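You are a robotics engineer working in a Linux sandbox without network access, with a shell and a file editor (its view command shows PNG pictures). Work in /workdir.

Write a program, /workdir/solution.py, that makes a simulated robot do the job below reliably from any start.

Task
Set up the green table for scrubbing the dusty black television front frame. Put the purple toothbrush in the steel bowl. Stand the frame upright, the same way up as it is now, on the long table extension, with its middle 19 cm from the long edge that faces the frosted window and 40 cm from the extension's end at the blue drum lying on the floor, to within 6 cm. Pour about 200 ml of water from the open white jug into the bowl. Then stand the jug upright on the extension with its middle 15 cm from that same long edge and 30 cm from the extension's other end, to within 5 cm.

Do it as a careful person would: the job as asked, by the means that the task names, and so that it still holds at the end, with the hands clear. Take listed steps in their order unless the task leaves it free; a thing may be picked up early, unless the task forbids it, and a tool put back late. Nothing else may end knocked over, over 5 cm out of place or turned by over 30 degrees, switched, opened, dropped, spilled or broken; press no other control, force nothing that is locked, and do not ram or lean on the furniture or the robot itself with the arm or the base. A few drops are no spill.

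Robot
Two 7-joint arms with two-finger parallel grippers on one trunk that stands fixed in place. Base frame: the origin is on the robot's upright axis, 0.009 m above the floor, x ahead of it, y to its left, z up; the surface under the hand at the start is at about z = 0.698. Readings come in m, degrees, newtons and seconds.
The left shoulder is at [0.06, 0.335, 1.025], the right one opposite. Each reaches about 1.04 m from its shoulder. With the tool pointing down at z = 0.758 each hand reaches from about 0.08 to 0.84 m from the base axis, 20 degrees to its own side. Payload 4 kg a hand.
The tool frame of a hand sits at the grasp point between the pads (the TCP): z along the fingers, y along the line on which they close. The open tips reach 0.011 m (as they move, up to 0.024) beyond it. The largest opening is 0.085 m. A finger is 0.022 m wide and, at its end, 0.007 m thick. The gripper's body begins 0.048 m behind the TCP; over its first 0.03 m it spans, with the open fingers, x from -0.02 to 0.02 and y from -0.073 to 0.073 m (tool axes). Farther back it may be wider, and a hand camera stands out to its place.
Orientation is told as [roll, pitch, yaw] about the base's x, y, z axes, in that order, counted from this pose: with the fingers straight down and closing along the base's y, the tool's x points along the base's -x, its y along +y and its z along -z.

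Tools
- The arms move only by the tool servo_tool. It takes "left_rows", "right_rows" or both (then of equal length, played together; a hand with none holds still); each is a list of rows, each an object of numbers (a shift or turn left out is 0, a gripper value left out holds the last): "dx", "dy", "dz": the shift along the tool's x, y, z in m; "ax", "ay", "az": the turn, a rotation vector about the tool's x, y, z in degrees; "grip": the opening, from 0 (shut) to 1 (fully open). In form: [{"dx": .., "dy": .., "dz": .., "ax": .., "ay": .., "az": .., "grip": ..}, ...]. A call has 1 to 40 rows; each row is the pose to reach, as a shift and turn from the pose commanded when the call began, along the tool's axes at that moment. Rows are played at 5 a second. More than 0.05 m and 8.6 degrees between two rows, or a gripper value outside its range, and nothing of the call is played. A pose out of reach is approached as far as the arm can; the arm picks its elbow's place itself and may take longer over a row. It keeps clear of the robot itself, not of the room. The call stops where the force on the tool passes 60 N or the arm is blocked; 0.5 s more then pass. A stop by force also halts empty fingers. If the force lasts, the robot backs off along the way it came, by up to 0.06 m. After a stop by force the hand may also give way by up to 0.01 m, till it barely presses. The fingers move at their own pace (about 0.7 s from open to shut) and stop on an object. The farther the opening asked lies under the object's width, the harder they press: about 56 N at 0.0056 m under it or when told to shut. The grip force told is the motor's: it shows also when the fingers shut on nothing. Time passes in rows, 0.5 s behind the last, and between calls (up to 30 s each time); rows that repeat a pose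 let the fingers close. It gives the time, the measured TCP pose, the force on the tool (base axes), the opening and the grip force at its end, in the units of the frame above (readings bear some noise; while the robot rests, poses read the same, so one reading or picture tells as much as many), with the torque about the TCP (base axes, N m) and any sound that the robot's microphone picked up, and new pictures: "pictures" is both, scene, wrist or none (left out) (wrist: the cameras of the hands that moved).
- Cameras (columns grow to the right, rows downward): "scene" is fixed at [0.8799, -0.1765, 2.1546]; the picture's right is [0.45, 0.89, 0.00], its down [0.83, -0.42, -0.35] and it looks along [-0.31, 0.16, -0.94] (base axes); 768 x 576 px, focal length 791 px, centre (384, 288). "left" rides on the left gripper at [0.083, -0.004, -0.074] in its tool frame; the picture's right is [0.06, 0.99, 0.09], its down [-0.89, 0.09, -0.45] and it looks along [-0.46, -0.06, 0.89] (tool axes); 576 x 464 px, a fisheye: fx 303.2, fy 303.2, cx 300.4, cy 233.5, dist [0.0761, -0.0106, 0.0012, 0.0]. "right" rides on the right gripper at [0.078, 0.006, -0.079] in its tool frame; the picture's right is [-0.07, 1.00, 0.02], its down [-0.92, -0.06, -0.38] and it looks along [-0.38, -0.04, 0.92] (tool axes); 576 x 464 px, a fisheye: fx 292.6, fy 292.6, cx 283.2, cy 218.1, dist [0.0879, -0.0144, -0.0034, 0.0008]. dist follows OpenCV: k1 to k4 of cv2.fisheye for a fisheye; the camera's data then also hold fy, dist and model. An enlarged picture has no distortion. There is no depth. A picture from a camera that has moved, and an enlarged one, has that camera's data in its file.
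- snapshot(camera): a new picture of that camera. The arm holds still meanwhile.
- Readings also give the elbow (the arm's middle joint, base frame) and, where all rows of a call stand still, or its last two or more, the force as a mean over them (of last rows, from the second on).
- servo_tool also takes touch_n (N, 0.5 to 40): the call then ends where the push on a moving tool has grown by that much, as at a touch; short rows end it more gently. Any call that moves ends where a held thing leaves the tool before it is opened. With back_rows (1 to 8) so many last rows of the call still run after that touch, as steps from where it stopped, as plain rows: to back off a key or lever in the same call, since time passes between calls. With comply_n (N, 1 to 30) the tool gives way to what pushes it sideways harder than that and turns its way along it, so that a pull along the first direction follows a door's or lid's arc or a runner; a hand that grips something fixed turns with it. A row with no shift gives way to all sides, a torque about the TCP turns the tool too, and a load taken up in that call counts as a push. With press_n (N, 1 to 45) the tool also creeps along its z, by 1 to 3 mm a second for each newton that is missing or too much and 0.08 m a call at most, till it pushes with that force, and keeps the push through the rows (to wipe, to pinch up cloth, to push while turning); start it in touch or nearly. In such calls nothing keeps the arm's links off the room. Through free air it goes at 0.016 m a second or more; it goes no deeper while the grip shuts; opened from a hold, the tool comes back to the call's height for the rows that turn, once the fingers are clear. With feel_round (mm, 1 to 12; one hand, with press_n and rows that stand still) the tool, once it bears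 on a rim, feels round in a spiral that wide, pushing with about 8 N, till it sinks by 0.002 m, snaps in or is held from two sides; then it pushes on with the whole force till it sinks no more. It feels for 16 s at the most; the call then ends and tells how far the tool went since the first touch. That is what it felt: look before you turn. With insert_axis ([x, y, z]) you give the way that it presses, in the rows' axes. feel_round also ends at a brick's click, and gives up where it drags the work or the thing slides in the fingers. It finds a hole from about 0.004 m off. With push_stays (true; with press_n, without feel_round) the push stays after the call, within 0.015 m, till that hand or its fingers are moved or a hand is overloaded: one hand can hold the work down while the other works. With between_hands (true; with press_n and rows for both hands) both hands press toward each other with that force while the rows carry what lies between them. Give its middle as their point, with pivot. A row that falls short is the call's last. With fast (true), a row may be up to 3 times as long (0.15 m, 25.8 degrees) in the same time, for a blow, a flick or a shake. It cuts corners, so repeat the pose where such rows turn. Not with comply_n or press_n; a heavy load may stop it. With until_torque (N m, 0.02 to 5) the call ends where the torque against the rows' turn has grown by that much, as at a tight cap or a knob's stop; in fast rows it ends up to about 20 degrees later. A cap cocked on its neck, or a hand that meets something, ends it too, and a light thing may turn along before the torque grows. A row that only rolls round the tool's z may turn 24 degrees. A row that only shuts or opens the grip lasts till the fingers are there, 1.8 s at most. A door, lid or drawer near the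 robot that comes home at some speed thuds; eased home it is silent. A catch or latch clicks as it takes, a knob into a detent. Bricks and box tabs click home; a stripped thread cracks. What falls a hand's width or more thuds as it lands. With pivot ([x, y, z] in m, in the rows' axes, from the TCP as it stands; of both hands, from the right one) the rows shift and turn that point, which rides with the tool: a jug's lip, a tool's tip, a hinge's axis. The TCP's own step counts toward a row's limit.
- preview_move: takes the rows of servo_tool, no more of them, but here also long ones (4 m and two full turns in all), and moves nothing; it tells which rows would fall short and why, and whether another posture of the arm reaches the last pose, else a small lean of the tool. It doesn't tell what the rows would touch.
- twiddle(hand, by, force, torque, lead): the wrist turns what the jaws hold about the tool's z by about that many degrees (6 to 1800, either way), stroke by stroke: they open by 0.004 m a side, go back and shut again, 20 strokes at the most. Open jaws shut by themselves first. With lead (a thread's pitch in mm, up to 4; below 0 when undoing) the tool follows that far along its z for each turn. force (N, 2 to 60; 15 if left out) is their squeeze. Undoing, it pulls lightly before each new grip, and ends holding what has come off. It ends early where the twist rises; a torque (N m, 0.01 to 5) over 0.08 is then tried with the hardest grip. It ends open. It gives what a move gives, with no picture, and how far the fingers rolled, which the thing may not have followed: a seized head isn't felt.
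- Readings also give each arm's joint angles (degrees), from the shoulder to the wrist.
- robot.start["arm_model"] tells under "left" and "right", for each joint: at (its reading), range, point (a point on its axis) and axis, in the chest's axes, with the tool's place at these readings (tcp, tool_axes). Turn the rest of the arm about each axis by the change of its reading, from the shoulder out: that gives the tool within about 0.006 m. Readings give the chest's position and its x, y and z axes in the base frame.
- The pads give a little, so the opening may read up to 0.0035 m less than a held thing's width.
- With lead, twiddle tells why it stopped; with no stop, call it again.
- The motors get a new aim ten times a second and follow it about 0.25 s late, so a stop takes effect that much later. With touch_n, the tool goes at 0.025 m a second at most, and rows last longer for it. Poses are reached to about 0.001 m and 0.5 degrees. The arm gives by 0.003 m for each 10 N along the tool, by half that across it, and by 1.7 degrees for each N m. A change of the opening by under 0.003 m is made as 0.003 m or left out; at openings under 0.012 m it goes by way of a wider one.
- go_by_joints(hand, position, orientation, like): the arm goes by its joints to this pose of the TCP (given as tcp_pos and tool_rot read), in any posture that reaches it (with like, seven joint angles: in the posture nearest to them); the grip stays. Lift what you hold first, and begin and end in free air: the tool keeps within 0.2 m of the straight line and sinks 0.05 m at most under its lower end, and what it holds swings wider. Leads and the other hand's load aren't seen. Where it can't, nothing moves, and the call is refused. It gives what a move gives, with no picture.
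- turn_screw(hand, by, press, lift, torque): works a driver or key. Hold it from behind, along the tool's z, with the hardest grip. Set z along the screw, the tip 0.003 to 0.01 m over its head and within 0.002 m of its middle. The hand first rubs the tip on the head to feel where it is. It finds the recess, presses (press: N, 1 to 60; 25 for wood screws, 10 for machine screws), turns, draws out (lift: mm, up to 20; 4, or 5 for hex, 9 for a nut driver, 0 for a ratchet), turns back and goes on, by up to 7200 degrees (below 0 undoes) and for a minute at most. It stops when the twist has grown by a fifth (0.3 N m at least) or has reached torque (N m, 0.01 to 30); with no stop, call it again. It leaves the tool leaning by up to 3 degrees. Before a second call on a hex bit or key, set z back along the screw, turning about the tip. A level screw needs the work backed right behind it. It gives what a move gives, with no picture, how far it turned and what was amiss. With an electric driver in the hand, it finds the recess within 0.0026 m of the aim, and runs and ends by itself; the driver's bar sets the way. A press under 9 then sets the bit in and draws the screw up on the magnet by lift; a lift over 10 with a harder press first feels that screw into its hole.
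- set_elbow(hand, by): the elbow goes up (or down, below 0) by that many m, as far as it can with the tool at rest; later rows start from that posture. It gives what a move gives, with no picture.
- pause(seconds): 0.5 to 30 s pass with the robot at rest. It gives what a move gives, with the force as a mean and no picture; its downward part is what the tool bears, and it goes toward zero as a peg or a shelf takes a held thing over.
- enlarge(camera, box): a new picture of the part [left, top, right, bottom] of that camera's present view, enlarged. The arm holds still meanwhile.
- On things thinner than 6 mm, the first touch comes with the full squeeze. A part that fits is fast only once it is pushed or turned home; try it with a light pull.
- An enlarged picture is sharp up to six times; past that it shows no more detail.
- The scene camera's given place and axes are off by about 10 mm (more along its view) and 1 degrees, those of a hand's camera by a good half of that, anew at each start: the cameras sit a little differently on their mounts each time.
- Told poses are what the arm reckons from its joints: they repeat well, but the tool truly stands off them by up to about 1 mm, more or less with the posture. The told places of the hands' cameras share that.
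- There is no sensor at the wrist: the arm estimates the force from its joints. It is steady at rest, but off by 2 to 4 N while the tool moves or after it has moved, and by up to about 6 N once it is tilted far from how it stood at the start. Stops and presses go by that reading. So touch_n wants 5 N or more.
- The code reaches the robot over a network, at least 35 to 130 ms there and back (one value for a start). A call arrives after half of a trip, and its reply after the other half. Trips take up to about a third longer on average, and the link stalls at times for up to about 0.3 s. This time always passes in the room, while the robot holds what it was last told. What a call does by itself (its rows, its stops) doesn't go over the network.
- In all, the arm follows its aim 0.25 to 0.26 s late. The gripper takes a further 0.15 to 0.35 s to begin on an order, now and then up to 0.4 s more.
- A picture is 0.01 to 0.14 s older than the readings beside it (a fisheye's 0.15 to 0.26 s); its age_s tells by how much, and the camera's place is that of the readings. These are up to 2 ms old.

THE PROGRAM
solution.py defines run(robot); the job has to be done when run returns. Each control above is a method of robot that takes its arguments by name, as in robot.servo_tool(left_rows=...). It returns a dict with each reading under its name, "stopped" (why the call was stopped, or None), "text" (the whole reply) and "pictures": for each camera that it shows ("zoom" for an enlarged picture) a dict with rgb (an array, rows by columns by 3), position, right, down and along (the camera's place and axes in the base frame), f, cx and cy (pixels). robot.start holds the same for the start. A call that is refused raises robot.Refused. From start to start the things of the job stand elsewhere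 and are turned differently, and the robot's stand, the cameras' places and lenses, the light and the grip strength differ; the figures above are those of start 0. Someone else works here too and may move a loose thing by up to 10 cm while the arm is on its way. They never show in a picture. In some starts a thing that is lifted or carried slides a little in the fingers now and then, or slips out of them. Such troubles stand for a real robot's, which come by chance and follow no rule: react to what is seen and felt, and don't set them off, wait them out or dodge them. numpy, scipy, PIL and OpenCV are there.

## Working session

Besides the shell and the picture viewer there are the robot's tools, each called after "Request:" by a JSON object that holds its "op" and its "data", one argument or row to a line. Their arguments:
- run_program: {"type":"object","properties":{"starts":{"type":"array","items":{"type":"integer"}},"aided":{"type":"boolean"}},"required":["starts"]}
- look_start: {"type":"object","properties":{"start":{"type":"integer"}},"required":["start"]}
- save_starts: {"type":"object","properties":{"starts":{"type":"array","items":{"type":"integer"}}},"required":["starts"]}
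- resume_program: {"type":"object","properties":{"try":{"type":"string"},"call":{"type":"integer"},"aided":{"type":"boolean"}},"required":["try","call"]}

Start 0 reads:
clock: 0.0
left_tcp_pos: [0.4429, 0.1257, 1.0425]
left_tool_rot: [0.1, -0.2, 0.0]
left_ft_force: [0.0, 0.0, 0.0]
left_moment: [0.0, 0.0, 0.0]
left_gripper_width: 0.0853
left_gripper_force: 0.0
left_joint angles: [2.1, 21.9, -37.9, 84.8, 13.7, 77.8, 139.2]
left_elbow: [0.2129, 0.3309, 1.4169]
right_tcp_pos: [0.4606, -0.2891, 1.0851]
right_tool_rot: [0.0, -0.1, 0.0]
right_ft_force: [0.0, 0.0, 0.0]
right_moment: [0.0, 0.0, 0.0]
right_gripper_width: 0.0853
right_gripper_force: 0.0
right_joint angles: [131.7, -32.0, 93.1, 86.7, 32.0, 91.0, 142.7]
right_elbow: [0.2141, -0.4839, 1.3848]
chest position: [-0.0, 0.0001, 1.0247]
chest axes: [[1.0, 0.0004, 0.0], [-0.0004, 1.0, 0.0], [0.0, 0.0, 1.0]]
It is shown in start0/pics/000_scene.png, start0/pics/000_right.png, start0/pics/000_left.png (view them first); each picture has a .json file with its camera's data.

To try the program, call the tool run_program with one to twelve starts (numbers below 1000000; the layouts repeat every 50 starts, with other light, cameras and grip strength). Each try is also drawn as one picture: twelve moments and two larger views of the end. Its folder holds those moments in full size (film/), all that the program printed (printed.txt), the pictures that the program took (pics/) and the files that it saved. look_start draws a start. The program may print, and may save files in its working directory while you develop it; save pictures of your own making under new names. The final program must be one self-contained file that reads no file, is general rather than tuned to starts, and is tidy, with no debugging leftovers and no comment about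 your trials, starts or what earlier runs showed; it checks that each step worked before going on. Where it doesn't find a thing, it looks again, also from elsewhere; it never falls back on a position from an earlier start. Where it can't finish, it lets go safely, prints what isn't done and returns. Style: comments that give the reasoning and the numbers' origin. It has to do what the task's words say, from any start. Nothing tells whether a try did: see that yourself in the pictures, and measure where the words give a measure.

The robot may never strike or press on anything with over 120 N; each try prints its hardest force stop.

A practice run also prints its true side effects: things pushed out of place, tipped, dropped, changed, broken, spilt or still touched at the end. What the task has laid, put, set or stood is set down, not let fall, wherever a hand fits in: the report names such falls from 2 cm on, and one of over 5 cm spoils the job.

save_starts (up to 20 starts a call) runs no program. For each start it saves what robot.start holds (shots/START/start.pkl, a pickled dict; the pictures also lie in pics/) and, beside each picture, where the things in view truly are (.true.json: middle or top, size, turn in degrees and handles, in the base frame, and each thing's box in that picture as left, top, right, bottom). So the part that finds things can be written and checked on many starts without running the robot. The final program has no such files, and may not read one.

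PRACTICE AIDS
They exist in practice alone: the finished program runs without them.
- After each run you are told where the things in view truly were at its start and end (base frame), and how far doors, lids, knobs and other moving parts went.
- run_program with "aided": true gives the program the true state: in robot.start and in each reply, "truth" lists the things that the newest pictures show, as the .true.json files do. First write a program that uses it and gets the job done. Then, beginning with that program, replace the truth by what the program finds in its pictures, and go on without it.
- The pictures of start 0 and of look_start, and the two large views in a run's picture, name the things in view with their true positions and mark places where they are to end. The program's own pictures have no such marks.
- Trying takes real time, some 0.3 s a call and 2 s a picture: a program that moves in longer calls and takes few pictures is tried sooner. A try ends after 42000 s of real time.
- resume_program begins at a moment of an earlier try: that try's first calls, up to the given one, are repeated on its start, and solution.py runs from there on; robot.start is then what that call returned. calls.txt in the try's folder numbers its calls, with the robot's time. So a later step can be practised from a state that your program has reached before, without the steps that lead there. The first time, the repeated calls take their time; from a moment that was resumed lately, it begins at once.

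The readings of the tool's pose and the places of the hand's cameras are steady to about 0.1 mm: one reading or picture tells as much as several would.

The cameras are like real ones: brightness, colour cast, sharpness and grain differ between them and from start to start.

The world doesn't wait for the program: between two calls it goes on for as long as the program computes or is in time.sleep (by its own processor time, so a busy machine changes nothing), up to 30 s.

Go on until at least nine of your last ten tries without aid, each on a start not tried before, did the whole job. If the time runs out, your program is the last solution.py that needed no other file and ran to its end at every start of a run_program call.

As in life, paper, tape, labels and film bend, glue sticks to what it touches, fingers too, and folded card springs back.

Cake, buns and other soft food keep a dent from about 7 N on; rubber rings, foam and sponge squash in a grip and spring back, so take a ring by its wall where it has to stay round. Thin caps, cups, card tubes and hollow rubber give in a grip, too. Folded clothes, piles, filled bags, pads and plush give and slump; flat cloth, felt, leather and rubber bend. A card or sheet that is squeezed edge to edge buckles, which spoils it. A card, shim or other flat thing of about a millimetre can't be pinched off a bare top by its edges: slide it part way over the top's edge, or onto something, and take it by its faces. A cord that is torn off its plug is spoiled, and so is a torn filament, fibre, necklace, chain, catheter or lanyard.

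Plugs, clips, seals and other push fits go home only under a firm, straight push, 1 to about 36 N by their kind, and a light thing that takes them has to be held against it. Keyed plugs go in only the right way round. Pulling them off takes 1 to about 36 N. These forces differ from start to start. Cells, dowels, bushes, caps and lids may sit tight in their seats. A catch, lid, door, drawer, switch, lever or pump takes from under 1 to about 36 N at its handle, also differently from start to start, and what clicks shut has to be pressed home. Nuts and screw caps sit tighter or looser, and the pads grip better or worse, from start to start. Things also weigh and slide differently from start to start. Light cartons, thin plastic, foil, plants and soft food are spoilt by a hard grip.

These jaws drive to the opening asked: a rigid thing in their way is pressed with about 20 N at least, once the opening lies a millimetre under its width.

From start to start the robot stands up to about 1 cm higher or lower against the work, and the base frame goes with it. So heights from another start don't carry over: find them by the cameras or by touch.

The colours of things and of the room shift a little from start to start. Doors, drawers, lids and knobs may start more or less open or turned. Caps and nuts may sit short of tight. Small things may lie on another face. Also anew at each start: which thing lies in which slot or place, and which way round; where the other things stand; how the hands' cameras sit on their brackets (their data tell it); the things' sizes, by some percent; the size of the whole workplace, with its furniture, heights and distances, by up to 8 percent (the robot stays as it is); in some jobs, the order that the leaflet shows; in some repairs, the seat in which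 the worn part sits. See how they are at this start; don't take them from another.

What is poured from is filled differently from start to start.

```bash
cd /workdir; ls -laR . | head -50; cat start0/pics/*.json; nproc; free -g; python3 -c "import cv2, numpy, scipy; print(cv2.__version__, numpy.__version__, scipy.__version__)"; pip list 2>/dev/null
```

```text
.:
total 16
drwxr-xr-x  4 agent agent 4096 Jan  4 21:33 .
drwxr-xr-x 22 root  root  4096 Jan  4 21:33 ..
drwxr-xr-x  2 agent agent 4096 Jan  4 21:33 pics
drwxr-xr-x  3 agent agent 4096 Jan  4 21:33 start0

./pics:
total 8
drwxr-xr-x 2 agent agent 4096 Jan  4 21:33 .
drwxr-xr-x 4 agent agent 4096 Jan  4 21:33 ..

./start0:
total 12
drwxr-xr-x 3 agent agent 4096 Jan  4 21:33 .
drwxr-xr-x 4 agent agent 4096 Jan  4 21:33 ..
drwxr-xr-x 2 agent agent 4096 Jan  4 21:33 pics

./start0/pics:
total 1376
drwxr-xr-x 2 agent agent   4096 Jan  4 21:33 .
drwxr-xr-x 3 agent agent   4096 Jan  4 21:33 ..
-rw-r--r-- 1 agent agent    271 Jan  1  1970 000_left.json
-rw-r--r-- 1 agent agent 347489 Jan  1  1970 000_left.png
-rw-r--r-- 1 agent agent    277 Jan  1  1970 000_right.json
-rw-r--r-- 1 agent agent 372387 Jan  1  1970 000_right.png
-rw-r--r-- 1 agent agent    193 Jan  1  1970 000_scene.json
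-rw-r--r-- 1 agent agent 665398 Jan  1  1970 000_scene.png
{"position": [0.36, 0.1213, 1.1171], "right": [-0.0579, 0.9941, -0.0918], "down": [0.8854, 0.0937, 0.4554], "along": [0.4613, -0.0549, -0.8855], "f": 303.2, "cx": 300.4, "cy": 233.5, "fy": 303.2, "dist": [0.0761, -0.0106, 0.0012, 0.0], "model": "fisheye", "age_s": 0.204}{"position": [0.3821, -0.2838, 1.1646], "right": [0.0706, 0.9973, -0.0187], "down": [0.9217, -0.058, 0.3836], "along": [0.3815, -0.0443, -0.9233], "f": 292.6, "cx": 283.2, "cy": 218.1, "fy": 292.6, "dist": [0.0879, -0.0144, -0.0034, 0.0008], "model": "fisheye", "age_s": 0.214}{"position": [0.8799, -0.1765, 2.1546], "right": [0.452, 0.892, 0.0], "down": [0.8349, -0.4231, -0.352], "along": [-0.314, 0.1591, -0.936], "f": 791.3, "cx": 384.0, "cy": 288.0, "age_s": 0.048}2
               total        used        free      shared  buff/cache   available
Mem:               3           0           3           0           0           3
Swap:              0           0           0
4.12.0 2.3.5 1.16.1
```

View /workdir/start0/pics/000_scene.png

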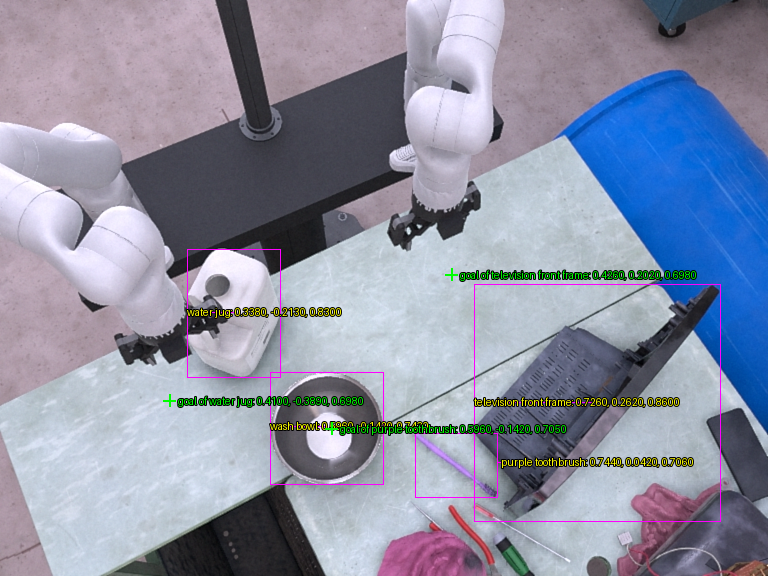

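View /workdir/start0/pics/000_right.png

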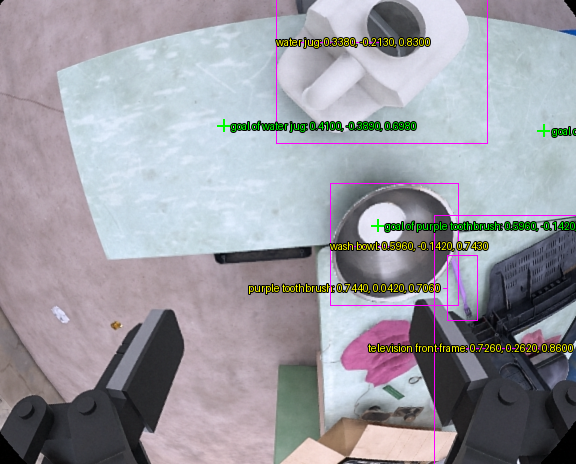

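View /workdir/start0/pics/000_left.png

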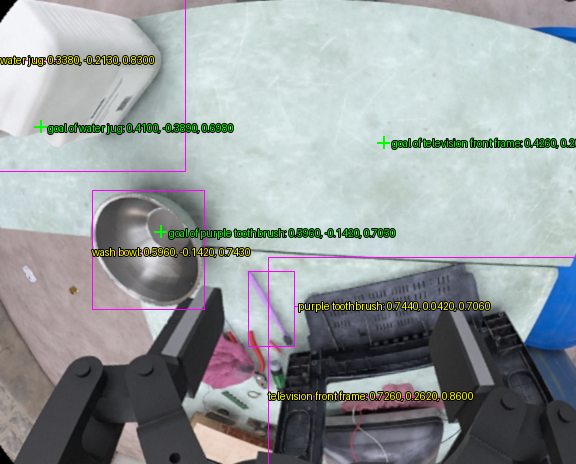

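Request:
{"op": "save_starts", "data": {
  "starts": [0,1,2,3,4,5,6,7,8,9,10,11,12,13,14,15,16,17,18,19]
}}

```text
shots/0: start.pkl, pics/000_scene.true.json, pics/000_right.true.json, pics/000_left.true.json
shots/1: start.pkl, pics/000_scene.true.json, pics/000_right.true.json, pics/000_left.true.json
shots/2: start.pkl, pics/000_scene.true.json, pics/000_right.true.json, pics/000_left.true.json
shots/3: start.pkl, pics/000_scene.true.json, pics/000_right.true.json, pics/000_left.true.json
shots/4: start.pkl, pics/000_scene.true.json, pics/000_right.true.json, pics/000_left.true.json
shots/5: start.pkl, pics/000_scene.true.json, pics/000_right.true.json, pics/000_left.true.json
shots/6: start.pkl, pics/000_scene.true.json, pics/000_right.true.json, pics/000_left.true.json
shots/7: start.pkl, pics/000_scene.true.json, pics/000_right.true.json, pics/000_left.true.json
shots/8: start.pkl, pics/000_scene.true.json, pics/000_right.true.json, pics/000_left.true.json
shots/9: start.pkl, pics/000_scene.true.json, pics/000_right.true.json, pics/000_left.true.json
shots/10: start.pkl, pics/000_scene.true.json, pics/000_right.true.json, pics/000_left.true.json
shots/11: start.pkl, pics/000_scene.true.json, pics/000_right.true.json, pics/000_left.true.json
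shots/12: start.pkl, pics/000_scene.true.json, pics/000_right.true.json, pics/000_left.true.json
shots/13: start.pkl, pics/000_scene.true.json, pics/000_right.true.json, pics/000_left.true.json
shots/14: start.pkl, pics/000_scene.true.json, pics/000_right.true.json, pics/000_left.true.json
shots/15: start.pkl, pics/000_scene.true.json, pics/000_right.true.json, pics/000_left.true.json
shots/16: start.pkl, pics/000_scene.true.json, pics/000_right.true.json, pics/000_left.true.json
shots/17: start.pkl, pics/000_scene.true.json, pics/000_right.true.json, pics/000_left.true.json
shots/18: start.pkl, pics/000_scene.true.json, pics/000_right.true.json, pics/000_left.true.json
shots/19: start.pkl, pics/000_scene.true.json, pics/000_right.true.json, pics/000_left.true.json
```

```bash
cd /workdir; ls -R shots | head -40; cat shots/0/pics/*.true.json
```

```text
shots:
0
1
10
11
12
13
14
15
16
17
18
19
2
3
4
5
6
7
8
9

shots/0:
pics
start.pkl

shots/0/pics:
000_left.json
000_left.png
000_left.true.json
000_right.json
000_right.png
000_right.true.json
000_scene.json
000_scene.png
000_scene.true.json

shots/1:
pics
start.pkl
{"time_s": 0.0, "things": [{"name": "purple toothbrush", "centre": [0.744, 0.042, 0.706], "size": [0.183, 0.012, 0.015], "yaw": 26.0, "tilt": 0, "foot_top_z": [0.698, 0.714], "box": [248, 271, 294, 346]}, {"name": "wash bowl", "centre": [0.596, -0.142, 0.743], "size": [0.196, 0.193, 0.088], "yaw": 8.0, "tilt": 0, "foot_top_z": [0.698, 0.787], "box": [92, 190, 204, 309]}, {"name": "television front frame", "centre": [0.726, 0.262, 0.86], "size": [0.434, 0.161, 0.323], "yaw": -69.0, "tilt": 0, "foot_top_z": [0.698, 1.022], "box": [268, 257, 601, 531]}, {"name": "table extension", "top": [0.436, -0.044, 0.698], "size": [1.257, 0.363], "yaw": -88.0}, {"name": "water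 jug", "centre": [0.338, -0.213, 0.83], "size": [0.167, 0.116, 0.263], "yaw": -47.0, "tilt": 0, "foot_top_z": [0.698, 0.962], "handles": [[0.385, -0.263, 0.866]], "box": [-62, -55, 185, 171]}]}{"time_s": 0.0, "things": [{"name": "purple toothbrush", "centre": [0.744, 0.042, 0.706], "size": [0.183, 0.012, 0.015], "yaw": 26.0, "tilt": 0, "foot_top_z": [0.698, 0.714], "box": [447, 255, 477, 320]}, {"name": "wash bowl", "centre": [0.596, -0.142, 0.743], "size": [0.196, 0.193, 0.088], "yaw": 8.0, "tilt": 0, "foot_top_z": [0.698, 0.787], "box": [330, 183, 458, 305]}, {"name": "television front frame", "centre": [0.726, 0.262, 0.86], "size": [0.434, 0.161, 0.323], "yaw": -69.0, "tilt": 0, "foot_top_z": [0.698, 1.022], "box": [434, 215, 643, 481]}, {"name": "table extension", "top": [0.436, -0.044, 0.698], "size": [1.257, 0.363], "yaw": -88.0}, {"name": "water jug", "centre": [0.338, -0.213, 0.83], "size": [0.167, 0.116, 0.263], "yaw": -47.0, "tilt": 0, "foot_top_z": [0.698, 0.962], "handles": [[0.385, -0.263, 0.866]], "box": [276, -62, 487, 143]}]}{"time_s": 0.0, "things": [{"name": "purple toothbrush", "centre": [0.744, 0.042, 0.706], "size": [0.183, 0.012, 0.015], "yaw": 26.0, "tilt": 0, "foot_top_z": [0.698, 0.714], "box": [415, 433, 497, 497]}, {"name": "wash bowl", "centre": [0.596, -0.142, 0.743], "size": [0.196, 0.193, 0.088], "yaw": 8.0, "tilt": 0, "foot_top_z": [0.698, 0.787], "box": [270, 372, 383, 484]}, {"name": "television front frame", "centre": [0.726, 0.262, 0.86], "size": [0.434, 0.161, 0.323], "yaw": -69.0, "tilt": 0, "foot_top_z": [0.698, 1.022], "box": [474, 284, 720, 521]}, {"name": "table extension", "top": [0.436, -0.044, 0.698], "size": [1.257, 0.363], "yaw": -88.0}, {"name": "water jug", "centre": [0.338, -0.213, 0.83], "size": [0.167, 0.116, 0.263], "yaw":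 -47.0, "tilt": 0, "foot_top_z": [0.698, 0.962], "handles": [[0.385, -0.263, 0.866]], "box": [187, 249, 280, 377]}]}
```

Request:
{"op": "save_starts", "data": {
  "starts": [20,21,22,23,24,25,26,27,28,29]
}}

```text
shots/20: start.pkl, pics/000_scene.true.json, pics/000_right.true.json, pics/000_left.true.json
shots/21: start.pkl, pics/000_scene.true.json, pics/000_right.true.json, pics/000_left.true.json
shots/22: start.pkl, pics/000_scene.true.json, pics/000_right.true.json, pics/000_left.true.json
shots/23: start.pkl, pics/000_scene.true.json, pics/000_right.true.json, pics/000_left.true.json
shots/24: start.pkl, pics/000_scene.true.json, pics/000_right.true.json, pics/000_left.true.json
shots/25: start.pkl, pics/000_scene.true.json, pics/000_right.true.json, pics/000_left.true.json
shots/26: start.pkl, pics/000_scene.true.json, pics/000_right.true.json, pics/000_left.true.json
shots/27: start.pkl, pics/000_scene.true.json, pics/000_right.true.json, pics/000_left.true.json
shots/28: start.pkl, pics/000_scene.true.json, pics/000_right.true.json, pics/000_left.true.json
shots/29: start.pkl, pics/000_scene.true.json, pics/000_right.true.json, pics/000_left.true.json
```

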